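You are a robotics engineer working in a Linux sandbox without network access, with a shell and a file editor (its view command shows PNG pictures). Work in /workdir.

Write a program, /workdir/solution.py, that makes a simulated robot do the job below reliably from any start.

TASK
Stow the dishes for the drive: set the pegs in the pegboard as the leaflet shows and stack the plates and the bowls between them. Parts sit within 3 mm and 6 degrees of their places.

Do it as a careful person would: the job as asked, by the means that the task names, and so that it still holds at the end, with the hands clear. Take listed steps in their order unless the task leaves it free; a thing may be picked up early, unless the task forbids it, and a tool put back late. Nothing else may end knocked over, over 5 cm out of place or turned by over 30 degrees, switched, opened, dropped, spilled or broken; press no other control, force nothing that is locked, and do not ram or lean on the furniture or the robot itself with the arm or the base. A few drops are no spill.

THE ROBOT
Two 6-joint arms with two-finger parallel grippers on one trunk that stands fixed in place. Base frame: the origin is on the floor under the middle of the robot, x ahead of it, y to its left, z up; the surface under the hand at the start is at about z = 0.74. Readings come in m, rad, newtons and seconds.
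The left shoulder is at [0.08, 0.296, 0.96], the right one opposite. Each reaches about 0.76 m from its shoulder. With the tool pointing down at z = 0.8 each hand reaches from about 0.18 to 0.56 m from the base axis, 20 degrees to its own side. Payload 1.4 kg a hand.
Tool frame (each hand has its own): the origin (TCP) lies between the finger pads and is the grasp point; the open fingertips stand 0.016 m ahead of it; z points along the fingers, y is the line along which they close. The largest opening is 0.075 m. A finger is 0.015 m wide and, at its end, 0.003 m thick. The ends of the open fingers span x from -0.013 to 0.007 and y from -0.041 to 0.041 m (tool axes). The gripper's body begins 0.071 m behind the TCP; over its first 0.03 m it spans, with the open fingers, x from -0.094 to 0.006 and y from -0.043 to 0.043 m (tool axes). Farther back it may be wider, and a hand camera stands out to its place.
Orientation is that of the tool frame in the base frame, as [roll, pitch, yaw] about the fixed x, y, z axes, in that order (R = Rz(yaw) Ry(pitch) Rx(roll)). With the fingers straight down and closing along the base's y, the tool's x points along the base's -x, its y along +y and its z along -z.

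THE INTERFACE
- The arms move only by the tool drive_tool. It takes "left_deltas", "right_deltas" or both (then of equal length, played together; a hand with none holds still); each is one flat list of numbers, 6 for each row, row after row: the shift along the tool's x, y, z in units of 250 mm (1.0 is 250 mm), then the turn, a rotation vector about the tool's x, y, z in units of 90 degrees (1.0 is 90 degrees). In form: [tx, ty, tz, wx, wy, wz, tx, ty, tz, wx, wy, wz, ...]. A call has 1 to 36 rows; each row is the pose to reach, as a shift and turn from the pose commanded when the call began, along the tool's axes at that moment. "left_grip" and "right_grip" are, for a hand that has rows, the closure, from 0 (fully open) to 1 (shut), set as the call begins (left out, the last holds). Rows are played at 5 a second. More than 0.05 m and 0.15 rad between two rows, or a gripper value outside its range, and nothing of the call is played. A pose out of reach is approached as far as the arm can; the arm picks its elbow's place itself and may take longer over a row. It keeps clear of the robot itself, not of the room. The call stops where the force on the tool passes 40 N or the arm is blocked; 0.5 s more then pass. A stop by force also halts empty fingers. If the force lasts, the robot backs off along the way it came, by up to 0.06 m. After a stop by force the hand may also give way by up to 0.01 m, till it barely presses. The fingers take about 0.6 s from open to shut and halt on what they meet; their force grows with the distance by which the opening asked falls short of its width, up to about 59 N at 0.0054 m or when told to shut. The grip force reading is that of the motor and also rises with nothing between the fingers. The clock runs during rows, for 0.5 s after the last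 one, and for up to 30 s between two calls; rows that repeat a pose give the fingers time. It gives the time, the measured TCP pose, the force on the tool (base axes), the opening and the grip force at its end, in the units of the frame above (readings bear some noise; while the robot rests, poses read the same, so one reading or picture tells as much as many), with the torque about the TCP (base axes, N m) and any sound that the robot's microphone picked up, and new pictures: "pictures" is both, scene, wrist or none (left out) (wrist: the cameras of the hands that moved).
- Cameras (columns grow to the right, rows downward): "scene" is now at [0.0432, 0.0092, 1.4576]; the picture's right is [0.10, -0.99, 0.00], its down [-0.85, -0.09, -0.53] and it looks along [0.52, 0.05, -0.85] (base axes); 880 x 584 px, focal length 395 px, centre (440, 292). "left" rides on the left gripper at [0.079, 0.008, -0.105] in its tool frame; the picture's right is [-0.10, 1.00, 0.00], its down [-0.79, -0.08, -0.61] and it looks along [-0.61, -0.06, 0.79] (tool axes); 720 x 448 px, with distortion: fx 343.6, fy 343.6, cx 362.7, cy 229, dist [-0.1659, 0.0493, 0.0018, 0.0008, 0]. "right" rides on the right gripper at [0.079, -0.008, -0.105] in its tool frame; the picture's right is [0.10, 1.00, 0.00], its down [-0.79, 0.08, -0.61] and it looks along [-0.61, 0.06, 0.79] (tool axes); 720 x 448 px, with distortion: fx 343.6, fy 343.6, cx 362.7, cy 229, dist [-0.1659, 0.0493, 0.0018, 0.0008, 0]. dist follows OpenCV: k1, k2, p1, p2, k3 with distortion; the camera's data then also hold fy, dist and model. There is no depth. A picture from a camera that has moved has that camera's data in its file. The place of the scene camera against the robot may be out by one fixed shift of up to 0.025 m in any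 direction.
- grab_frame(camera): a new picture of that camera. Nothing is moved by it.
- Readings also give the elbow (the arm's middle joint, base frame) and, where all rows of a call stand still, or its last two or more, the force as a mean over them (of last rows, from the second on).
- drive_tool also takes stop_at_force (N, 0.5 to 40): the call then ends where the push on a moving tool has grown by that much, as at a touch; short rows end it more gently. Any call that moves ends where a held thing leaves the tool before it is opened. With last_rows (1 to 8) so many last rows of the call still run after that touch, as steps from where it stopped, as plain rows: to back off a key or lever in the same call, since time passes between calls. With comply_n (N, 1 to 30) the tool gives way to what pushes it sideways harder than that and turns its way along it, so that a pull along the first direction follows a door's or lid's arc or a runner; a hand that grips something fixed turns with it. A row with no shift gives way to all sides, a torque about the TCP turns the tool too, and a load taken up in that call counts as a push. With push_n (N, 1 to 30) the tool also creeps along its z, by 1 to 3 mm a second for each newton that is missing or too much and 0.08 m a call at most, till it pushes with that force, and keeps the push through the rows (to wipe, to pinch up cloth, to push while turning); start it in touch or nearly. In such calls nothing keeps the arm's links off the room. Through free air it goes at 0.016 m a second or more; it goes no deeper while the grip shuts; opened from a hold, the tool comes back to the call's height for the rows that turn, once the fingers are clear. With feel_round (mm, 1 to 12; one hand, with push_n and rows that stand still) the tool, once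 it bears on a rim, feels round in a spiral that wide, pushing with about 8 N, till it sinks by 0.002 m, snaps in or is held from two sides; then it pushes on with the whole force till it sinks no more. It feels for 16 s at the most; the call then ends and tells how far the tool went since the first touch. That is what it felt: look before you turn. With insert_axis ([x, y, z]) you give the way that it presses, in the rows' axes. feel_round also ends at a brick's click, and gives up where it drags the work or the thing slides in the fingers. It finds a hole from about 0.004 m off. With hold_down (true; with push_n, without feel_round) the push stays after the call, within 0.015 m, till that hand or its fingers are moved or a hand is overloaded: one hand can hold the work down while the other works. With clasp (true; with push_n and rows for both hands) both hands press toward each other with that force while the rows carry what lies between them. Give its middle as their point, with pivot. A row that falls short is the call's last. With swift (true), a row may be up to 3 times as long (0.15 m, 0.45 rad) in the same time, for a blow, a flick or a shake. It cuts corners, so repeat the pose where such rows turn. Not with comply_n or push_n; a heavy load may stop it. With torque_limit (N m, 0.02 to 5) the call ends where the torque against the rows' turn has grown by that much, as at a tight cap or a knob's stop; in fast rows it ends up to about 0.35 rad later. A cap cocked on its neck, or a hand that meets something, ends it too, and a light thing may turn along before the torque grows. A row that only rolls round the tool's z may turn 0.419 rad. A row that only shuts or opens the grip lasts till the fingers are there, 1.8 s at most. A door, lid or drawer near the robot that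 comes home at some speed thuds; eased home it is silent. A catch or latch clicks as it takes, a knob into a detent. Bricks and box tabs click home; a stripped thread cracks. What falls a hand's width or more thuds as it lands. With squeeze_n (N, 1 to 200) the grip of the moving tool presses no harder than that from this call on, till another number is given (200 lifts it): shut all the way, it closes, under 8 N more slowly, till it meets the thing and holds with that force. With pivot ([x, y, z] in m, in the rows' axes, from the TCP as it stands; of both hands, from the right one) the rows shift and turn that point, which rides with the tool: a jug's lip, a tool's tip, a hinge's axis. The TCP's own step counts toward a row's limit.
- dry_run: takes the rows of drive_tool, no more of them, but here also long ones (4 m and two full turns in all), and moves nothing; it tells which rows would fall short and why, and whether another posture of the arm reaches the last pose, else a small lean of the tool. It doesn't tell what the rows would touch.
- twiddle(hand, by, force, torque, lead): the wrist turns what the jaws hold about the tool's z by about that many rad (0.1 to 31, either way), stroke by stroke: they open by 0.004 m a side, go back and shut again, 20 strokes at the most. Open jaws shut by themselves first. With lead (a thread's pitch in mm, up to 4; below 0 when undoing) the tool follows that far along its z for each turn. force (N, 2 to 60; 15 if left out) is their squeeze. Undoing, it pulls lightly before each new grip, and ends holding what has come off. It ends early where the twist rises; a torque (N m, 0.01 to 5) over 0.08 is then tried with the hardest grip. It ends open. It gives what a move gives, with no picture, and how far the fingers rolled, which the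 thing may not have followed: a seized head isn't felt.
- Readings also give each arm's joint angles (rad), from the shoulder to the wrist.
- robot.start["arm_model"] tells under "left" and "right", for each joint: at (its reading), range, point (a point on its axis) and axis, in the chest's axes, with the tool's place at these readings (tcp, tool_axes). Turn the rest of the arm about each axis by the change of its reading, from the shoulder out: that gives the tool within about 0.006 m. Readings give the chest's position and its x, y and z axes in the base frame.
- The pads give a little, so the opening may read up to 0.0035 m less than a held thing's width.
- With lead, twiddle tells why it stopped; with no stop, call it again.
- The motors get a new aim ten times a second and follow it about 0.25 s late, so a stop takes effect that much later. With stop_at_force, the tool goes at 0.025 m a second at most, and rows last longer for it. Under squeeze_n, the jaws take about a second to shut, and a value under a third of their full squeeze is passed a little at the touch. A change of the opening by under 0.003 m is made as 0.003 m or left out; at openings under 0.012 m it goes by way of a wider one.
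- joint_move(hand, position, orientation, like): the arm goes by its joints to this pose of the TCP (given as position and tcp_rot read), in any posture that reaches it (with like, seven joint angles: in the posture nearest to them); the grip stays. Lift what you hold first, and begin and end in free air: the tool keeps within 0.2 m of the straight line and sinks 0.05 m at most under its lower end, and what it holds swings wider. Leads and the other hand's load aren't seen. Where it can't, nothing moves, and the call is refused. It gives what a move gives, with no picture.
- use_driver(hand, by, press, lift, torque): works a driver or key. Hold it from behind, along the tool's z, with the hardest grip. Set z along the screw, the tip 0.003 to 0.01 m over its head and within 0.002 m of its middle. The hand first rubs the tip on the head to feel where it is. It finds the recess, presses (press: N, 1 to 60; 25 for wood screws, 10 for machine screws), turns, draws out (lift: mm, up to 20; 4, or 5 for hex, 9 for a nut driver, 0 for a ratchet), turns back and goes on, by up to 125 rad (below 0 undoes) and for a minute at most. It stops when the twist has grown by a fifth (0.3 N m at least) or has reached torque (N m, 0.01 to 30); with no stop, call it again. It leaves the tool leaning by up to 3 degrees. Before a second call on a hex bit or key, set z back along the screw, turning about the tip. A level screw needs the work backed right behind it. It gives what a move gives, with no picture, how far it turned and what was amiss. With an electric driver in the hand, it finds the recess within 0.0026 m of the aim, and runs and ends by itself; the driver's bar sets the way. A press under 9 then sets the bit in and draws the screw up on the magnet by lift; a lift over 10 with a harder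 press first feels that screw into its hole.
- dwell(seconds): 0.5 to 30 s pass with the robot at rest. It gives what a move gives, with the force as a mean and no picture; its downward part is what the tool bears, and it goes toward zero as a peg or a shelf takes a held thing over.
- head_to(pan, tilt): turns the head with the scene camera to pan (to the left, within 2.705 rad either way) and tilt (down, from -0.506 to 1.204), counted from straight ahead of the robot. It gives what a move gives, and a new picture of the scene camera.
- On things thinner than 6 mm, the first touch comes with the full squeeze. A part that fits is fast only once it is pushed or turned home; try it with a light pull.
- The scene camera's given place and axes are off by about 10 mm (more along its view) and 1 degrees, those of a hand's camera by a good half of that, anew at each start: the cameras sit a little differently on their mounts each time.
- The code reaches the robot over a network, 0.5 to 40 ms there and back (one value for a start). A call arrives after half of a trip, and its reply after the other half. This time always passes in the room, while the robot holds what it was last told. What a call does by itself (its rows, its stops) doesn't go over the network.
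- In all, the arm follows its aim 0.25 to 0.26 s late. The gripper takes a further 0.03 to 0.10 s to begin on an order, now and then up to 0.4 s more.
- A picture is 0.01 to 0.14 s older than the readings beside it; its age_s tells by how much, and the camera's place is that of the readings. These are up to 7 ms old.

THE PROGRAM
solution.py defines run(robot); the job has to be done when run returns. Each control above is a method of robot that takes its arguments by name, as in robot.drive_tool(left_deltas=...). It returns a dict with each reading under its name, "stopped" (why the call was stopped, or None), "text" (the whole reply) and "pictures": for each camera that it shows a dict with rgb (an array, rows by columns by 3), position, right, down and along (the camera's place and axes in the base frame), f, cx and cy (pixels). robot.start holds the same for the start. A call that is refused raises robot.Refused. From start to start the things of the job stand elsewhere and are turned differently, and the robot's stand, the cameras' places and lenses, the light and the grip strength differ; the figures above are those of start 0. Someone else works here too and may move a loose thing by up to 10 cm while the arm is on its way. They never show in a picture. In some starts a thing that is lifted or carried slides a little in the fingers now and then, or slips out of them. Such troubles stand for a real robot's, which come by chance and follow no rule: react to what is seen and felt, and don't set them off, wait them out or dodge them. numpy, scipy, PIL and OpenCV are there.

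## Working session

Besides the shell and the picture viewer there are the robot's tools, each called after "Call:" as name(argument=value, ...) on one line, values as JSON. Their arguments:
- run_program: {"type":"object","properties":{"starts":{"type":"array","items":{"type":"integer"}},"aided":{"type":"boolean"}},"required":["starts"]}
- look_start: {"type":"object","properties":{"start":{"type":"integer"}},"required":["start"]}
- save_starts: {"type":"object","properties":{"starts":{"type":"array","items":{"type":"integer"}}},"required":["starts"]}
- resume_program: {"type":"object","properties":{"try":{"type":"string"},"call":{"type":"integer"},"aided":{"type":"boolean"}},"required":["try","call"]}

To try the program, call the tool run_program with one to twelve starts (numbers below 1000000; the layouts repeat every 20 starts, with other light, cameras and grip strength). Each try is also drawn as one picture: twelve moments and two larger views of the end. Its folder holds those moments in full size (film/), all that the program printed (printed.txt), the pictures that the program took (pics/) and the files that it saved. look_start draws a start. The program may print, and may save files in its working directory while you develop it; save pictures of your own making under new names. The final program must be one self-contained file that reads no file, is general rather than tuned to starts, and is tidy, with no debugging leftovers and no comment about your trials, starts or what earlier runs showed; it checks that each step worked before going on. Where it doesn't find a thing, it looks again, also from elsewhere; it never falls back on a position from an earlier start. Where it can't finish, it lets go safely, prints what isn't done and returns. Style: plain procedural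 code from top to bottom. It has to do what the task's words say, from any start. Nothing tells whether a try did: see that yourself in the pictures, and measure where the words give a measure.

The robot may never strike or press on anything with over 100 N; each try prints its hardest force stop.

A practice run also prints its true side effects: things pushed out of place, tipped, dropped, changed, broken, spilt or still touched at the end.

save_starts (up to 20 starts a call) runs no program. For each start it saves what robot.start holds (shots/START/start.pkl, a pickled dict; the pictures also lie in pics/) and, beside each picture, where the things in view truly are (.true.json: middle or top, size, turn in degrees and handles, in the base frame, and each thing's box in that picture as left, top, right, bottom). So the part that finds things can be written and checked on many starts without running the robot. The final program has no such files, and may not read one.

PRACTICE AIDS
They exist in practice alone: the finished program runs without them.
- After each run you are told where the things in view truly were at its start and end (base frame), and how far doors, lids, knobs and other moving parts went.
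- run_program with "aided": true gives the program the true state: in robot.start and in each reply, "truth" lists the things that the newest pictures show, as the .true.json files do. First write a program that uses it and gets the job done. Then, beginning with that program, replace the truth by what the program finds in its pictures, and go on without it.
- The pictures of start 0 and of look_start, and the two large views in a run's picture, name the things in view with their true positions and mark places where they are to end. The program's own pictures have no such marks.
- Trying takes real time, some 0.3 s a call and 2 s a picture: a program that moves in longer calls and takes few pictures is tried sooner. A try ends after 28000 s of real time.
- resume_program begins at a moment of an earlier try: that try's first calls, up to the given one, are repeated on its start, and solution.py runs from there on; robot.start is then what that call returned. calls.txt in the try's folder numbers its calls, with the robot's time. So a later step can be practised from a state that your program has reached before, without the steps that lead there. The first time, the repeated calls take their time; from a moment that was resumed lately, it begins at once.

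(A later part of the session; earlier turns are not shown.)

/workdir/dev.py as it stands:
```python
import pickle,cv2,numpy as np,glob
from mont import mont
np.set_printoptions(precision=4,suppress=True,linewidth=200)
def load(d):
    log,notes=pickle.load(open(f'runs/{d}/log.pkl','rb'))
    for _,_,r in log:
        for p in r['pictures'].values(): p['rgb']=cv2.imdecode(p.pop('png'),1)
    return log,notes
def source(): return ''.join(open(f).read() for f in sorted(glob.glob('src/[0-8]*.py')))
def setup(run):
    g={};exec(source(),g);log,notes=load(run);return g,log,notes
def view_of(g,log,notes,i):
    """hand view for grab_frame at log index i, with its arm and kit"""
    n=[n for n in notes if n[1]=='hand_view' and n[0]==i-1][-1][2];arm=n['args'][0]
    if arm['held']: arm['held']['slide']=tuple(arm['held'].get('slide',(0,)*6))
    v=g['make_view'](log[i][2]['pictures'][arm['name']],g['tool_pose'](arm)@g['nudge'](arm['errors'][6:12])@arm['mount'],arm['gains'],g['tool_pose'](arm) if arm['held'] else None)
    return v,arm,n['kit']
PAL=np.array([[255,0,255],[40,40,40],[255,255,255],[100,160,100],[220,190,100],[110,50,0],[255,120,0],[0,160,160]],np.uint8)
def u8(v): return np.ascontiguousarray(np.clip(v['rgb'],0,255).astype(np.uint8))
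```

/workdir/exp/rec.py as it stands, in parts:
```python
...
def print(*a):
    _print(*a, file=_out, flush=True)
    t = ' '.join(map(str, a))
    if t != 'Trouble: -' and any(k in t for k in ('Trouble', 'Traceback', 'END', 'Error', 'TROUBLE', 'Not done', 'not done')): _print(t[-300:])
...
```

Call:
run_program(starts=[300,301,302,303,304,305,306,307,308,309,310,311])

```text
start 300: the program ran to its end; ended at 649 s after 515 calls; force stops 0; side effects: none; picture: runs/034_start300/film.png
truly, at the start (base frame, m): dish pegboard middle [0.53, 0.131, 0.747], turned -89.0 degrees; short peg middle [0.362, 0.232, 0.771], turned -88.0 degrees; short peg middle [0.365, 0.153, 0.771], turned -88.0 degrees; short peg middle [0.366, 0.113, 0.771], turned -88.0 degrees; short peg middle [0.371, -0.007, 0.771], turned -88.0 degrees; tall peg middle [0.363, 0.192, 0.786], turned -88.0 degrees; tall peg middle [0.368, 0.073, 0.786], turned -88.0 degrees; tall peg middle [0.37, 0.033, 0.786], turned -88.0 degrees; tall peg middle [0.373, -0.047, 0.786], turned -88.0 degrees; camping plate middle [0.411, 0.399, 0.755], turned -100.0 degrees; camping plate middle [0.584, 0.402, 0.755], turned -91.0 degrees; camping bowl middle [0.385, -0.168, 0.764], turned -89.0 degrees; camping bowl middle [0.542, -0.254, 0.764], turned -100.0 degrees; camping bowl middle [0.589, -0.129, 0.764], turned -94.0 degrees; door side cookie middle [0.44, -0.465, 0.801], turned -90.0 degrees; peg holder middle [0.367, 0.093, 0.748], turned -88.0 degrees
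truly, at the end (base frame, m): dish pegboard middle [0.531, 0.131, 0.747], turned -89.0 degrees; short peg middle [0.587, 0.273, 0.769], turned -82.0 degrees; short peg middle [0.47, 0.15, 0.769], turned -60.0 degrees; short peg middle [0.59, 0.153, 0.769], turned -63.0 degrees; short peg middle [0.468, 0.27, 0.769], turned -95.0 degrees; tall peg middle [0.511, 0.111, 0.784], turned -78.0 degrees; tall peg middle [0.592, 0.073, 0.784], turned -78.0 degrees; tall peg middle [0.554, -0.009, 0.784], turned -78.0 degrees; tall peg middle [0.473, 0.029, 0.784], turned -62.0 degrees; camping plate middle [0.528, 0.213, 0.769], turned -147.0 degrees; camping plate middle [0.528, 0.212, 0.778], turned -143.0 degrees; camping bowl middle [0.533, 0.051, 0.778], turned -89.0 degrees; camping bowl middle [0.532, 0.05, 0.788], turned -73.0 degrees; camping bowl middle [0.532, 0.05, 0.798], turned -65.0 degrees; door side cookie middle [0.44, -0.465, 0.801], turned -90.0 degrees; window side cookie middle [0.515, -0.465, 0.801], turned 90.0 degrees
Trouble: the plate is not where it was

start 301: the program ran to its end; ended at 618 s after 477 calls; force stops 0; side effects: none; picture: runs/034_start301/film.png
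truly, at the start (base frame, m): dish pegboard middle [0.552, -0.03, 0.747], turned -91.0 degrees; short peg middle [0.386, 0.086, 0.771], turned -98.0 degrees; short peg middle [0.375, 0.007, 0.771], turned -98.0 degrees; short peg middle [0.37, -0.033, 0.771], turned -98.0 degrees; short peg middle [0.354, -0.152, 0.771], turned -98.0 degrees; tall peg middle [0.381, 0.046, 0.786], turned -98.0 degrees; tall peg middle [0.365, -0.073, 0.786], turned -98.0 degrees; tall peg middle [0.36, -0.112, 0.786], turned -98.0 degrees; tall peg middle [0.349, -0.192, 0.786], turned -98.0 degrees; camping plate middle [0.404, 0.231, 0.755], turned -89.0 degrees; camping plate middle [0.596, 0.268, 0.755], turned -78.0 degrees; camping bowl middle [0.376, -0.312, 0.764], turned -87.0 degrees; camping bowl middle [0.578, -0.414, 0.764], turned -80.0 degrees; camping bowl middle [0.519, -0.28, 0.764], turned -93.0 degrees; peg holder middle [0.367, -0.053, 0.748], turned -98.0 degrees; door side cookie middle [0.44, -0.615, 0.801], turned -90.0 degrees
truly, at the end (base frame, m): dish pegboard middle [0.552, -0.03, 0.747], turned -91.0 degrees; short peg middle [0.613, -0.01, 0.769], turned -89.0 degrees; short peg middle [0.494, 0.111, 0.769], turned -71.0 degrees; short peg middle [0.614, 0.11, 0.769], turned -62.0 degrees; short peg middle [0.492, -0.009, 0.769], turned -70.0 degrees; tall peg middle [0.532, -0.05, 0.784], turned -116.0 degrees; tall peg middle [0.571, -0.17, 0.784], turned -116.0 degrees; tall peg middle [0.612, -0.09, 0.784], turned -116.0 degrees; tall peg middle [0.491, -0.13, 0.784], turned -98.0 degrees; camping plate middle [0.555, 0.05, 0.769], turned -99.0 degrees; camping plate middle [0.554, 0.05, 0.778], turned -107.0 degrees; camping bowl middle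 [0.551, -0.11, 0.788], turned -63.0 degrees; camping bowl middle [0.552, -0.11, 0.798], turned -42.0 degrees; camping bowl middle [0.552, -0.109, 0.778], turned -74.0 degrees; door side cookie middle [0.44, -0.615, 0.801], turned -90.0 degrees

start 302: the program ran to its end; ended at 658 s after 506 calls; force stops 0; side effects: none; picture: runs/034_start302/film.png
truly, at the start (base frame, m): dish pegboard middle [0.501, 0.125, 0.747], turned -93.0 degrees; short peg middle [0.359, 0.263, 0.771], turned -91.0 degrees; short peg middle [0.357, 0.183, 0.771], turned -91.0 degrees; short peg middle [0.357, 0.143, 0.771], turned -91.0 degrees; short peg middle [0.354, 0.023, 0.771], turned -91.0 degrees; tall peg middle [0.358, 0.223, 0.786], turned -91.0 degrees; tall peg middle [0.356, 0.103, 0.786], turned -91.0 degrees; tall peg middle [0.355, 0.063, 0.786], turned -91.0 degrees; tall peg middle [0.353, -0.017, 0.786], turned -91.0 degrees; camping plate middle [0.347, 0.437, 0.755], turned -82.0 degrees; camping plate middle [0.547, 0.438, 0.755], turned 20.0 degrees; camping bowl middle [0.342, -0.126, 0.764], turned -89.0 degrees; camping bowl middle [0.418, -0.272, 0.764], turned -80.0 degrees; camping bowl middle [0.487, -0.114, 0.764], turned -90.0 degrees; peg holder middle [0.356, 0.123, 0.748], turned -91.0 degrees
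truly, at the end (base frame, m): dish pegboard middle [0.501, 0.125, 0.747], turned -93.0 degrees; short peg middle [0.442, 0.148, 0.769], turned -157.0 degrees; short peg middle [0.449, 0.268, 0.769], turned -49.0 degrees; short peg middle [0.562, 0.141, 0.769], turned -59.0 degrees; short peg middle [0.569, 0.261, 0.769], turned -40.0 degrees; tall peg middle [0.435, 0.029, 0.784], turned -112.0 degrees; tall peg middle [0.513, -0.016, 0.784], turned -85.0 degrees; tall peg middle [0.48, 0.106, 0.784], turned -58.0 degrees; tall peg middle [0.558, 0.061, 0.784], turned -76.0 degrees; camping plate middle [0.506, 0.205, 0.769], turned -156.0 degrees; camping plate middle [0.505, 0.204, 0.778], turned -29.0 degrees; camping bowl middle [0.495, 0.046, 0.778], turned -81.0 degrees; camping bowl middle [0.496, 0.045, 0.798], turned -49.0 degrees; camping bowl middle [0.496, 0.045, 0.788], turned -40.0 degrees; door side cookie middle [0.39, -0.465, 0.801], turned -90.0 degrees; window side cookie middle [0.465, -0.465, 0.801], turned 90.0 degrees
Trouble: the short peg is not where it was

start 303: the program ran to its end; ended at 606 s after 450 calls; force stops 0; side effects: none; picture: runs/034_start303/film.png
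truly, at the start (base frame, m): dish pegboard middle [0.547, -0.046, 0.747], turned -88.0 degrees; short peg middle [0.386, 0.088, 0.771], turned -95.0 degrees; short peg middle [0.379, 0.008, 0.771], turned -95.0 degrees; short peg middle [0.376, -0.032, 0.771], turned -95.0 degrees; short peg middle [0.367, -0.151, 0.771], turned -95.0 degrees; tall peg middle [0.383, 0.048, 0.786], turned -95.0 degrees; tall peg middle [0.373, -0.071, 0.786], turned -95.0 degrees; tall peg middle [0.37, -0.111, 0.786], turned -95.0 degrees; tall peg middle [0.364, -0.191, 0.786], turned -95.0 degrees; camping plate middle [0.399, 0.246, 0.755], turned -92.0 degrees; camping plate middle [0.676, 0.231, 0.755], turned 72.0 degrees; camping bowl middle [0.379, -0.307, 0.764], turned -96.0 degrees; camping bowl middle [0.517, -0.42, 0.764], turned -75.0 degrees; camping bowl middle [0.576, -0.286, 0.764], turned -86.0 degrees; peg holder middle [0.375, -0.052, 0.748], turned -95.0 degrees
truly, at the end (base frame, m): dish pegboard middle [0.548, -0.046, 0.747], turned -88.0 degrees; short peg middle [0.603, 0.096, 0.769], turned -67.0 degrees; short peg middle [0.483, 0.092, 0.769], turned -66.0 degrees; short peg middle [0.487, -0.028, 0.769], turned -94.0 degrees; short peg middle [0.607, -0.024, 0.769], turned -75.0 degrees; tall peg middle [0.491, -0.148, 0.784], turned -120.0 degrees; tall peg middle [0.572, -0.185, 0.784], turned -120.0 degrees; tall peg middle [0.61, -0.104, 0.784], turned -102.0 degrees; tall peg middle [0.528, -0.067, 0.784], turned -84.0 degrees; camping plate middle [0.545, 0.034, 0.769], turned -102.0 degrees; camping plate middle [0.546, 0.034, 0.778], turned 57.0 degrees; camping bowl middle [0.55, -0.126, 0.788], turned -84.0 degrees; camping bowl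 middle [0.55, -0.126, 0.798], turned -45.0 degrees; camping bowl middle [0.551, -0.125, 0.778], turned -76.0 degrees; door side cookie middle [0.44, -0.615, 0.801], turned -90.0 degrees; window side cookie middle [0.515, -0.615, 0.801], turned 90.0 degrees

start 304: the program ran to its end; ended at 613 s after 470 calls; force stops 0; side effects: none; picture: runs/034_start304/film.png
truly, at the start (base frame, m): dish pegboard middle [0.578, 0.104, 0.747], turned -91.0 degrees; short peg middle [0.387, 0.233, 0.771], turned -92.0 degrees; short peg middle [0.384, 0.153, 0.771], turned -92.0 degrees; short peg middle [0.382, 0.113, 0.771], turned -92.0 degrees; short peg middle [0.378, -0.007, 0.771], turned -92.0 degrees; tall peg middle [0.385, 0.193, 0.786], turned -92.0 degrees; tall peg middle [0.381, 0.073, 0.786], turned -92.0 degrees; tall peg middle [0.38, 0.033, 0.786], turned -92.0 degrees; tall peg middle [0.377, -0.047, 0.786], turned -92.0 degrees; camping plate middle [0.423, 0.377, 0.755], turned -96.0 degrees; camping plate middle [0.615, 0.408, 0.755], turned -68.0 degrees; camping bowl middle [0.383, -0.145, 0.764], turned -103.0 degrees; camping bowl middle [0.519, -0.262, 0.764], turned 87.0 degrees; camping bowl middle [0.56, -0.136, 0.764], turned -93.0 degrees; door side cookie middle [0.44, -0.465, 0.801], turned -90.0 degrees; window side cookie middle [0.515, -0.465, 0.801], turned 90.0 degrees
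truly, at the end (base frame, m): dish pegboard middle [0.578, 0.104, 0.747], turned -91.0 degrees; short peg middle [0.641, 0.243, 0.769], turned -85.0 degrees; short peg middle [0.521, 0.246, 0.769], turned -49.0 degrees; short peg middle [0.638, 0.122, 0.769], turned -94.0 degrees; short peg middle [0.518, 0.126, 0.769], turned -94.0 degrees; tall peg middle [0.557, 0.085, 0.784], turned -85.0 degrees; tall peg middle [0.636, 0.042, 0.784], turned -77.0 degrees; tall peg middle [0.594, -0.037, 0.784], turned -111.0 degrees; tall peg middle [0.515, 0.006, 0.784], turned -85.0 degrees; camping plate middle [0.58, 0.184, 0.769], turned -133.0 degrees; camping plate middle [0.58, 0.185, 0.778], turned -106.0 degrees; camping bowl middle [0.575, 0.025, 0.778], turned -115.0 degrees; camping bowl middle [0.576, 0.024, 0.788], turned 124.0 degrees; camping bowl middle [0.575, 0.024, 0.798], turned -85.0 degrees; door side cookie middle [0.44, -0.465, 0.801], turned -90.0 degrees; window side cookie middle [0.515, -0.465, 0.801], turned 90.0 degrees

start 305: the program ran to its end; ended at 571 s after 436 calls; force stops 0; side effects: none; picture: runs/034_start305/film.png
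truly, at the start (base frame, m): dish pegboard middle [0.624, 0.168, 0.747], turned -97.0 degrees; short peg middle [0.47, 0.295, 0.771], turned -99.0 degrees; short peg middle [0.458, 0.216, 0.771], turned -99.0 degrees; short peg middle [0.452, 0.177, 0.771], turned -99.0 degrees; short peg middle [0.433, 0.058, 0.771], turned -99.0 degrees; tall peg middle [0.464, 0.256, 0.786], turned -99.0 degrees; tall peg middle [0.445, 0.137, 0.786], turned -99.0 degrees; tall peg middle [0.439, 0.098, 0.786], turned -99.0 degrees; tall peg middle [0.427, 0.018, 0.786], turned -99.0 degrees; camping plate middle [0.479, 0.48, 0.755], turned -92.0 degrees; camping plate middle [0.684, 0.474, 0.755], turned -62.0 degrees; camping bowl middle [0.442, -0.077, 0.764], turned -91.0 degrees; camping bowl middle [0.583, -0.226, 0.764], turned -59.0 degrees; camping bowl middle [0.598, -0.08, 0.764], turned -91.0 degrees; door side cookie middle [0.49, -0.415, 0.801], turned -90.0 degrees; peg holder middle [0.448, 0.157, 0.748], turned -99.0 degrees
truly, at the end (base frame, m): dish pegboard middle [0.624, 0.168, 0.747], turned -97.0 degrees; short peg middle [0.581, 0.313, 0.769], turned -87.0 degrees; short peg middle [0.687, 0.181, 0.769], turned -105.0 degrees; short peg middle [0.7, 0.3, 0.769], turned -79.0 degrees; short peg middle [0.567, 0.195, 0.769], turned -106.0 degrees; tall peg middle [0.677, 0.101, 0.784], turned -106.0 degrees; tall peg middle [0.602, 0.15, 0.784], turned -88.0 degrees; tall peg middle [0.553, 0.075, 0.784], turned -97.0 degrees; tall peg middle [0.628, 0.027, 0.784], turned -87.0 degrees; camping plate middle [0.634, 0.247, 0.769], turned -108.0 degrees; camping plate middle [0.633, 0.247, 0.778], turned -86.0 degrees; camping bowl middle [0.616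, 0.088, 0.778], turned -25.0 degrees; camping bowl middle [0.616, 0.087, 0.798], turned -24.0 degrees; camping bowl middle [0.616, 0.088, 0.788], turned -41.0 degrees; door side cookie middle [0.49, -0.415, 0.801], turned -90.0 degrees; window side cookie middle [0.565, -0.415, 0.801], turned 90.0 degrees

start 306: the program ran to its end; ended at 574 s after 435 calls; force stops 0; side effects: none; picture: runs/034_start306/film.png
truly, at the start (base frame, m): dish pegboard middle [0.582, 0.03, 0.747], turned -94.0 degrees; short peg middle [0.42, 0.175, 0.771], turned -90.0 degrees; short peg middle [0.42, 0.095, 0.771], turned -90.0 degrees; short peg middle [0.42, 0.055, 0.771], turned -90.0 degrees; short peg middle [0.421, -0.065, 0.771], turned -90.0 degrees; tall peg middle [0.42, 0.135, 0.786], turned -90.0 degrees; tall peg middle [0.42, 0.015, 0.786], turned -90.0 degrees; tall peg middle [0.421, -0.025, 0.786], turned -90.0 degrees; tall peg middle [0.421, -0.105, 0.786], turned -90.0 degrees; camping plate middle [0.433, 0.342, 0.755], turned -86.0 degrees; camping plate middle [0.63, 0.306, 0.755], turned -84.0 degrees; camping bowl middle [0.384, -0.275, 0.764], turned -83.0 degrees; camping bowl middle [0.595, -0.354, 0.764], turned -101.0 degrees; camping bowl middle [0.555, -0.226, 0.764], turned -83.0 degrees; peg holder middle [0.42, 0.035, 0.748], turned -90.0 degrees
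truly, at the end (base frame, m): dish pegboard middle [0.582, 0.03, 0.747], turned -94.0 degrees; short peg middle [0.643, 0.046, 0.769], turned -94.0 degrees; short peg middle [0.531, 0.174, 0.769], turned -49.0 degrees; short peg middle [0.651, 0.166, 0.769], turned -85.0 degrees; short peg middle [0.523, 0.054, 0.769], turned -112.0 degrees; tall peg middle [0.561, 0.011, 0.784], turned -111.0 degrees; tall peg middle [0.593, -0.111, 0.784], turned -111.0 degrees; tall peg middle [0.638, -0.034, 0.784], turned -102.0 degrees; tall peg middle [0.515, -0.066, 0.784], turned -85.0 degrees; camping plate middle [0.587, 0.11, 0.769], turned -117.0 degrees; camping plate middle [0.588, 0.111, 0.778], turned -107.0 degrees; camping bowl middle [0.576, -0.049, 0.788], turned -60.0 degrees; camping bowl middle [0.576, -0.049, 0.798], turned -59.0 degrees; camping bowl middle [0.577, -0.05, 0.778], turned -49.0 degrees; door side cookie middle [0.44, -0.565, 0.801], turned -90.0 degrees; window side cookie middle [0.515, -0.565, 0.801], turned 90.0 degrees

start 307: the program ran to its end; ended at 621 s after 480 calls; force stops 0; side effects: none; picture: runs/034_start307/film.png
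truly, at the start (base frame, m): dish pegboard middle [0.52, 0.137, 0.747], turned -91.0 degrees; short peg middle [0.35, 0.256, 0.771], turned -86.0 degrees; short peg middle [0.355, 0.176, 0.771], turned -86.0 degrees; short peg middle [0.358, 0.137, 0.771], turned -86.0 degrees; short peg middle [0.367, 0.017, 0.771], turned -86.0 degrees; tall peg middle [0.353, 0.216, 0.786], turned -86.0 degrees; tall peg middle [0.361, 0.097, 0.786], turned -86.0 degrees; tall peg middle [0.364, 0.057, 0.786], turned -86.0 degrees; tall peg middle [0.37, -0.023, 0.786], turned -86.0 degrees; camping plate middle [0.379, 0.413, 0.755], turned -87.0 degrees; camping plate middle [0.629, 0.4, 0.755], turned -87.0 degrees; camping bowl middle [0.331, -0.157, 0.764], turned -90.0 degrees; camping bowl middle [0.505, -0.283, 0.764], turned -95.0 degrees; camping bowl middle [0.496, -0.132, 0.764], turned -90.0 degrees; door side cookie middle [0.39, -0.465, 0.801], turned -90.0 degrees; window side cookie middle [0.465, -0.465, 0.801], turned 90.0 degrees
truly, at the end (base frame, m): dish pegboard middle [0.521, 0.137, 0.747], turned -91.0 degrees; short peg middle [0.461, 0.158, 0.769], turned -104.0 degrees; short peg middle [0.463, 0.278, 0.769], turned -41.0 degrees; short peg middle [0.581, 0.156, 0.769], turned -60.0 degrees; short peg middle [0.584, 0.276, 0.769], turned -86.0 degrees; tall peg middle [0.5, 0.118, 0.784], turned -77.0 degrees; tall peg middle [0.537, -0.003, 0.784], turned -86.0 degrees; tall peg middle [0.459, 0.038, 0.784], turned -86.0 degrees; tall peg middle [0.579, 0.076, 0.784], turned -68.0 degrees; camping plate middle [0.523, 0.217, 0.769], turned -141.0 degrees; camping plate middle [0.522, 0.217, 0.778], turned -114.0 degrees; camping bowl middle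 [0.518, 0.059, 0.778], turned -82.0 degrees; camping bowl middle [0.519, 0.056, 0.798], turned -64.0 degrees; camping bowl middle [0.519, 0.058, 0.788], turned -109.0 degrees; door side cookie middle [0.39, -0.465, 0.801], turned -90.0 degrees; window side cookie middle [0.465, -0.465, 0.801], turned 90.0 degrees

start 308: the program ran to its end; ended at 636 s after 487 calls; force stops 0; side effects: none; picture: runs/034_start308/film.png
truly, at the start (base frame, m): dish pegboard middle [0.59, -0.025, 0.747], turned -92.0 degrees; short peg middle [0.377, 0.127, 0.771], turned -88.0 degrees; short peg middle [0.381, 0.047, 0.771], turned -88.0 degrees; short peg middle [0.382, 0.007, 0.771], turned -88.0 degrees; short peg middle [0.388, -0.113, 0.771], turned -88.0 degrees; tall peg middle [0.379, 0.087, 0.786], turned -88.0 degrees; tall peg middle [0.384, -0.033, 0.786], turned -88.0 degrees; tall peg middle [0.386, -0.073, 0.786], turned -88.0 degrees; tall peg middle [0.389, -0.152, 0.786], turned -88.0 degrees; camping plate middle [0.389, 0.247, 0.755], turned -93.0 degrees; camping plate middle [0.59, 0.313, 0.755], turned 158.0 degrees; camping bowl middle [0.382, -0.305, 0.764], turned -92.0 degrees; camping bowl middle [0.529, -0.41, 0.764], turned -71.0 degrees; camping bowl middle [0.577, -0.276, 0.764], turned -79.0 degrees; peg holder middle [0.383, -0.013, 0.748], turned -88.0 degrees
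truly, at the end (base frame, m): dish pegboard middle [0.59, -0.025, 0.747], turned -92.0 degrees; short peg middle [0.655, 0.112, 0.769], turned -81.0 degrees; short peg middle [0.53, -0.003, 0.769], turned -99.0 degrees; short peg middle [0.535, 0.117, 0.769], turned -64.0 degrees; short peg middle [0.65, -0.007, 0.769], turned -73.0 degrees; tall peg middle [0.605, -0.166, 0.784], turned -126.0 degrees; tall peg middle [0.526, -0.123, 0.784], turned -98.0 degrees; tall peg middle [0.648, -0.087, 0.784], turned -106.0 degrees; tall peg middle [0.569, -0.045, 0.784], turned -89.0 degrees; camping plate middle [0.592, 0.056, 0.769], turned -114.0 degrees; camping plate middle [0.592, 0.056, 0.778], turned 119.0 degrees; camping bowl middle [0.587, -0.104, 0.788], turned -77.0 degrees; camping bowl middle [0.587, -0.105, 0.798], turned -26.0 degrees; camping bowl middle [0.586, -0.105, 0.778], turned -73.0 degrees; door side cookie middle [0.44, -0.615, 0.801], turned -90.0 degrees; window side cookie middle [0.515, -0.615, 0.801], turned 90.0 degrees

start 309: the program ran to its end; ended at 587 s after 447 calls; force stops 0; side effects: none; picture: runs/034_start309/film.png
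truly, at the start (base frame, m): dish pegboard middle [0.518, -0.025, 0.747], turned -91.0 degrees; short peg middle [0.327, 0.125, 0.771], turned -85.0 degrees; short peg middle [0.334, 0.045, 0.771], turned -85.0 degrees; short peg middle [0.337, 0.005, 0.771], turned -85.0 degrees; short peg middle [0.347, -0.114, 0.771], turned -85.0 degrees; tall peg middle [0.33, 0.085, 0.786], turned -85.0 degrees; tall peg middle [0.34, -0.035, 0.786], turned -85.0 degrees; tall peg middle [0.343, -0.075, 0.786], turned -85.0 degrees; tall peg middle [0.35, -0.154, 0.786], turned -85.0 degrees; camping plate middle [0.351, 0.278, 0.755], turned -91.0 degrees; camping plate middle [0.552, 0.272, 0.755], turned -113.0 degrees; camping bowl middle [0.404, -0.267, 0.764], turned -80.0 degrees; camping bowl middle [0.44, -0.422, 0.764], turned -120.0 degrees; camping bowl middle [0.543, -0.267, 0.764], turned -90.0 degrees; peg holder middle [0.339, -0.015, 0.748], turned -85.0 degrees
truly, at the end (base frame, m): dish pegboard middle [0.518, -0.025, 0.747], turned -91.0 degrees; short peg middle [0.579, -0.006, 0.769], turned -70.0 degrees; short peg middle [0.461, 0.116, 0.769], turned -71.0 degrees; short peg middle [0.581, 0.114, 0.769], turned -62.0 degrees; short peg middle [0.459, -0.004, 0.769], turned -43.0 degrees; tall peg middle [0.535, -0.165, 0.784], turned -123.0 degrees; tall peg middle [0.456, -0.124, 0.784], turned -105.0 degrees; tall peg middle [0.577, -0.087, 0.784], turned -96.0 degrees; tall peg middle [0.498, -0.045, 0.784], turned -87.0 degrees; camping plate middle [0.52, 0.055, 0.778], turned -167.0 degrees; camping plate middle [0.52, 0.055, 0.769], turned -143.0 degrees; camping bowl middle [0.517, -0.105, 0.798], turned -65.0 degrees; camping bowl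 middle [0.517, -0.105, 0.778], turned -86.0 degrees; camping bowl middle [0.516, -0.105, 0.788], turned -74.0 degrees; door side cookie middle [0.39, -0.615, 0.801], turned -90.0 degrees; window side cookie middle [0.465, -0.615, 0.801], turned 90.0 degrees

start 310: the program ran to its end; ended at 719 s after 551 calls; force stops 0; side effects: none; picture: runs/034_start310/film.png
truly, at the start (base frame, m): dish pegboard middle [0.676, 0.056, 0.747], turned -84.0 degrees; short peg middle [0.495, 0.224, 0.771], turned -99.0 degrees; short peg middle [0.483, 0.145, 0.771], turned -99.0 degrees; short peg middle [0.477, 0.105, 0.771], turned -99.0 degrees; short peg middle [0.458, -0.013, 0.771], turned -99.0 degrees; tall peg middle [0.489, 0.184, 0.786], turned -99.0 degrees; tall peg middle [0.471, 0.066, 0.786], turned -99.0 degrees; tall peg middle [0.464, 0.026, 0.786], turned -99.0 degrees; tall peg middle [0.452, -0.053, 0.786], turned -99.0 degrees; camping plate middle [0.521, 0.377, 0.755], turned -80.0 degrees; camping plate middle [0.727, 0.382, 0.755], turned -95.0 degrees; camping bowl middle [0.471, -0.194, 0.764], turned -81.0 degrees; camping bowl middle [0.648, -0.323, 0.764], turned -93.0 degrees; camping bowl middle [0.692, -0.193, 0.764], turned -86.0 degrees; peg holder middle [0.474, 0.086, 0.748], turned -99.0 degrees
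truly, at the end (base frame, m): dish pegboard middle [0.632, 0.057, 0.747], turned -97.0 degrees; short peg middle [0.708, 0.189, 0.769], turned -88.0 degrees; short peg middle [0.694, 0.07, 0.769], turned -138.0 degrees; short peg middle [0.575, 0.083, 0.769], turned -69.0 degrees; short peg middle [0.588, 0.202, 0.769], turned -97.0 degrees; tall peg middle [0.685, -0.01, 0.784], turned -124.0 degrees; tall peg middle [0.561, -0.036, 0.784], turned -115.0 degrees; tall peg middle [0.636, -0.085, 0.784], turned -115.0 degrees; tall peg middle [0.61, 0.039, 0.784], turned -79.0 degrees; camping plate middle [0.642, 0.137, 0.769], turned -125.0 degrees; camping plate middle [0.641, 0.136, 0.778], turned -148.0 degrees; camping bowl middle [0.623, -0.022, 0.778], turned -87.0 degrees; camping bowl middle [0.623, -0.023, 0.788], turned -57.0 degrees; camping bowl middle [0.623, -0.023, 0.798], turned -79.0 degrees; door side cookie middle [0.54, -0.515, 0.801], turned -90.0 degrees

start 311: the program ran to its end; ended at 596 s after 457 calls; force stops 0; side effects: none; picture: runs/034_start311/film.png
truly, at the start (base frame, m): dish pegboard middle [0.532, 0.033, 0.747], turned -86.0 degrees; short peg middle [0.361, 0.139, 0.771], turned -95.0 degrees; short peg middle [0.355, 0.06, 0.771], turned -95.0 degrees; short peg middle [0.351, 0.02, 0.771], turned -95.0 degrees; short peg middle [0.342, -0.1, 0.771], turned -95.0 degrees; tall peg middle [0.358, 0.099, 0.786], turned -95.0 degrees; tall peg middle [0.348, -0.02, 0.786], turned -95.0 degrees; tall peg middle [0.345, -0.06, 0.786], turned -95.0 degrees; tall peg middle [0.338, -0.14, 0.786], turned -95.0 degrees; camping plate middle [0.379, 0.327, 0.755], turned -85.0 degrees; camping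 plate middle [0.584, 0.306, 0.755], turned -81.0 degrees; camping bowl middle [0.326, -0.26, 0.764], turned -80.0 degrees; camping bowl middle [0.48, -0.385, 0.764], turned -85.0 degrees; camping bowl middle [0.581, -0.228, 0.764], turned -77.0 degrees; peg holder middle [0.35, 0.0, 0.748], turned -95.0 degrees
truly, at the end (base frame, m): dish pegboard middle [0.532, 0.033, 0.747], turned -86.0 degrees; short peg middle [0.59, 0.058, 0.769], turned -81.0 degrees; short peg middle [0.462, 0.169, 0.769], turned -55.0 degrees; short peg middle [0.581, 0.177, 0.769], turned -55.0 degrees; short peg middle [0.47, 0.049, 0.769], turned -117.0 degrees; tall peg middle [0.562, -0.105, 0.784], turned -126.0 degrees; tall peg middle [0.513, 0.012, 0.784], turned -108.0 degrees; tall peg middle [0.596, -0.022, 0.784], turned -100.0 degrees; tall peg middle [0.479, -0.071, 0.784], turned -90.0 degrees; camping plate middle [0.526, 0.113, 0.769], turned -107.0 degrees; camping plate middle [0.526, 0.114, 0.778], turned -112.0 degrees; camping bowl middle [0.537, -0.047, 0.798], turned -95.0 degrees; camping bowl middle [0.538, -0.046, 0.778], turned -42.0 degrees; camping bowl middle [0.538, -0.047, 0.788], turned -54.0 degrees; door side cookie middle [0.39, -0.565, 0.801], turned -90.0 degrees; window side cookie middle [0.465, -0.565, 0.801], turned 90.0 degrees
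```

```bash
cd /workdir && ls runs/034_start300 runs/034_start300/film | head -40; cat ev.py; for d in runs/034_*; do echo $d: $(cat $d/printed.txt | tr '\n' ';'); done
```

```text
runs/034_start300:
calls.txt
film
film.png
pics
printed.txt
solution.py

runs/034_start300/film:
00_0s.png
01_22s.png
02_59s.png
03_83s.png
04_123s.png
05_156s.png
06_216s.png
07_268s.png
08_373s.png
09_455s.png
10_597s.png
11_649s.png
import sys,pickle,glob,numpy as np
from dev import source
exec(source())
for d in sorted(sum((glob.glob('runs/'+a+'*') for a in sys.argv[1:]),[]),key=lambda d:(d[:9],len(d),d)):
    try: log,notes=pickle.load(open(d+'/log.pkl','rb'))
    except Exception as e: print(d,e);continue
    T=[r['truth'] for n,kw,r in log if 'truth' in r and 'scene' in r['pictures']]
    if not T: print(d,'no truth');continue
    T=T[-1];T=T['things'] if isinstance(T,dict) else T
    f=lambda n:np.array([t['centre'] for t in T if n in t['name']])
    b=[t for t in T if 'pegboard' in t['name']][0];B=frame([*b['centre'][:2],.754],turn(np.radians(b['yaw']+90)*UP))
    N=hole_places(PEG_NODES['short']+PEG_NODES['tall']);P=f(' peg')[:,:];P=np.array([t['centre'] for t in T if t['name'] in('short peg','tall peg')])
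    for _ in range(2):
        L=apply(invert(B),P);k=np.linalg.norm(L[:,None,:2]-N[None,:,:2],axis=2).argmin(1)
        x=least_squares(lambda x:np.r_[(apply(B@nudge([x[0],x[1],0,0,0,x[2]]),N[k])-P)[:,:2].ravel()/.0005,x[:2]/.0004,x[2]/.006],np.zeros(3),loss='soft_l1').x;B=B@nudge([x[0],x[1],0,0,0,x[2]])
    e=np.linalg.norm((apply(invert(B),P)-N[k])[:,:2],axis=1)*1000
    o='%s pegs %d max %.1f z %s'%(d[5:],len(P),e.max(),sorted(set(np.round(P[:,2]*1000).astype(int).tolist())))
    for kind in DISH:
        D=apply(invert(B),f(kind));D=D[D[:,2].argsort()];E=(D-hole_places(STACK_NODE[kind]))*1000
        o+=' | '+' '.join('%.1f@%d'%(np.hypot(*x[:2]),round(x[2])) for x in E)+' (%.1f,%.1f)'%tuple(E[:,:2].mean(0))
    print(o)
runs/034_start300: Trouble: the plate is not where it was;
runs/034_start301:
runs/034_start302: Trouble: the short peg is not where it was;
runs/034_start303:
runs/034_start304:
runs/034_start305:
runs/034_start306:
runs/034_start307:
runs/034_start308:
runs/034_start309:
runs/034_start310:
runs/034_start311:
```

View /workdir/runs/034_start310/film.png

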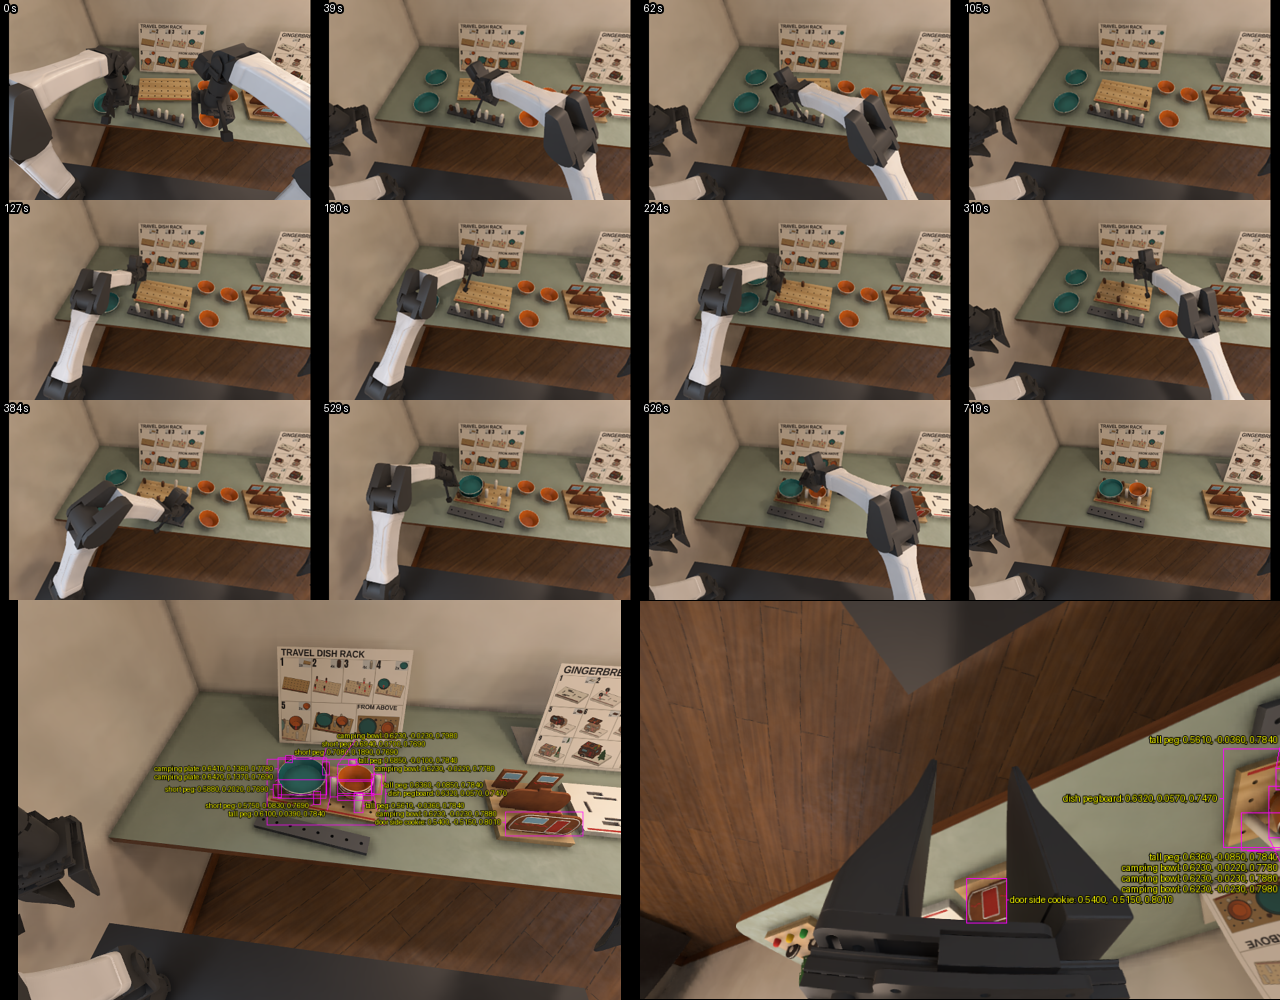

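```bash
cd /workdir && cat > meas.py <<'EOF'
"""Measure end states from pasted truth: start board(x y yaw) 4 short 4 tall 2 plates 3 bowls (x y z in mm)."""
import sys, numpy as np
from scipy.optimize import least_squares
N=(np.array([(3,7),(3,4),(0,7),(0,4),(3,2),(2,0),(1,3),(0,1)],float)-[1.5,3.5])*40
S={'plate':np.array([0,80.]),'bowl':np.array([0,-80.])}
def R(a): return np.array([[np.cos(a),-np.sin(a)],[np.sin(a),np.cos(a)]])
for line in open(sys.argv[1]):
    if not line.strip(): continue
    v=np.array(line.replace(',',' ').replace('|',' ').split(),float)
    st,b,T=int(v[0]),v[1:4],v[4:].reshape(-1,3)
    assert len(T)==13,st
    P=T[:8];x0=np.array([b[0],b[1],np.radians(b[2]+90)])
    L=(P[:,:2]-x0[:2])@R(x0[2])
    k=np.r_[np.linalg.norm(L[:4,None]-N[None,:4],axis=2).argmin(1),4+np.linalg.norm(L[4:,None]-N[None,4:],axis=2).argmin(1)]
    assert sorted(k)==list(range(8)),(st,k)
    x=least_squares(lambda x:np.r_[(N[k]@R(x[2]).T+x[:2]-P[:,:2]).ravel()/.5,(x-x0)/[.4,.4,.006]],x0).x
    e=np.linalg.norm(N[k]@R(x[2]).T+x[:2]-P[:,:2],axis=1)
    o='%d pegs max %.1f z %s'%(st,e.max(),sorted(set(P[:,2].astype(int).tolist())))
    for kind,D in(('plate',T[8:10]),('bowl',T[10:])):
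        D=D[D[:,2].argsort()];E=np.linalg.norm((D[:,:2]-x[:2])@R(x[2])-S[kind],axis=1)
        o+=' | '+' '.join('%.1f@%d'%(a,z) for a,z in zip(E,D[:,2]))
    print(o)
EOF
cat > tmp/end034.txt <<'EOF'
300 531 131 -89 | 587 273 769, 470 150 769, 590 153 769, 468 270 769 | 511 111 784, 592 73 784, 554 -9 784, 473 29 784 | 528 213 769, 528 212 778 | 533 51 778, 532 50 788, 532 50 798
301 552 -30 -91 | 613 -10 769, 494 111 769, 614 110 769, 492 -9 769 | 532 -50 784, 571 -170 784, 612 -90 784, 491 -130 784 | 555 50 769, 554 50 778 | 551 -110 788, 552 -110 798, 552 -109 778
302 501 125 -93 | 442 148 769, 449 268 769, 562 141 769, 569 261 769 | 435 29 784, 513 -16 784, 480 106 784, 558 61 784 | 506 205 769, 505 204 778 | 495 46 778, 496 45 798, 496 45 788
303 548 -46 -88 | 603 96 769, 483 92 769, 487 -28 769, 607 -24 769 | 491 -148 784, 572 -185 784, 610 -104 784, 528 -67 784 | 545 34 769, 546 34 778 | 550 -126 788, 550 -126 798, 551 -125 778
304 578 104 -91 | 641 243 769, 521 246 769, 638 122 769, 518 126 769 | 557 85 784, 636 42 784, 594 -37 784, 515 6 784 | 580 184 769, 580 185 778 | 575 25 778, 576 24 788, 575 24 798
305 624 168 -97 | 581 313 769, 687 181 769, 700 300 769, 567 195 769 | 677 101 784, 602 150 784, 553 75 784, 628 27 784 | 634 247 769, 633 247 778 | 616 88 778, 616 87 798, 616 88 788
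306 582 30 -94 | 643 46 769, 531 174 769, 651 166 769, 523 54 769 | 561 11 784, 593 -111 784, 638 -34 784, 515 -66 784 | 587 110 769, 588 111 778 | 576 -49 788, 576 -49 798, 577 -50 778
307 521 137 -91 | 461 158 769, 463 278 769, 581 156 769, 584 276 769 | 500 118 784, 537 -3 784, 459 38 784, 579 76 784 | 523 217 769, 522 217 778 | 518 59 778, 519 56 798, 519 58 788
308 590 -25 -92 | 655 112 769, 530 -3 769, 535 117 769, 650 -7 769 | 605 -166 784, 526 -123 784, 648 -87 784, 569 -45 784 | 592 56 769, 592 56 778 | 587 -104 788, 587 -105 798, 586 -105 778
309 518 -25 -91 | 579 -6 769, 461 116 769, 581 114 769, 459 -4 769 | 535 -165 784, 456 -124 784, 577 -87 784, 498 -45 784 | 520 55 778, 520 55 769 | 517 -105 798, 517 -105 778, 516 -105 788
310 632 57 -97 | 708 189 769, 694 70 769, 575 83 769, 588 202 769 | 685 -10 784, 561 -36 784, 636 -85 784, 610 39 784 | 642 137 769, 641 136 778 | 623 -22 778, 623 -23 788, 623 -23 798
311 532 33 -86 | 590 58 769, 462 169 769, 581 177 769, 470 49 769 | 562 -105 784, 513 12 784, 596 -22 784, 479 -71 784 | 526 113 769, 526 114 778 | 537 -47 798, 538 -46 778, 538 -47 788
EOF
python3 meas.py tmp/end034.txt
```

```text
300 pegs max 0.8 z [769, 784] | 2.0@769 1.1@778 | 0.5@778 1.4@788 1.4@798
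301 pegs max 0.9 z [769, 784] | 1.9@769 0.9@778 | 0.9@778 0.5@788 0.6@798
302 pegs max 0.7 z [769, 784] | 0.5@769 0.9@778 | 1.8@778 0.4@788 0.4@798
303 pegs max 0.5 z [769, 784] | 0.1@769 1.0@778 | 1.2@778 0.3@788 0.3@798
304 pegs max 0.6 z [769, 784] | 0.4@769 1.0@778 | 1.0@778 0.5@788 0.5@798
305 pegs max 0.8 z [769, 784] | 0.5@769 0.6@778 | 1.0@778 1.0@788 1.6@798
306 pegs max 0.5 z [769, 784] | 0.2@769 1.5@778 | 0.4@778 1.1@788 1.1@798
307 pegs max 0.8 z [769, 784] | 0.8@769 0.2@778 | 2.1@778 0.9@788 1.1@798
308 pegs max 0.6 z [769, 784] | 1.4@769 1.4@778 | 0.9@778 1.2@788 0.2@798
309 pegs max 0.7 z [769, 784] | 0.2@769 0.2@778 | 0.4@778 0.6@788 0.4@798
310 pegs max 0.6 z [769, 784] | 1.2@769 0.2@778 | 0.9@778 0.1@788 0.1@798
311 pegs max 0.5 z [769, 784] | 0.2@769 0.9@778 | 0.7@778 0.7@788 0.7@798
```

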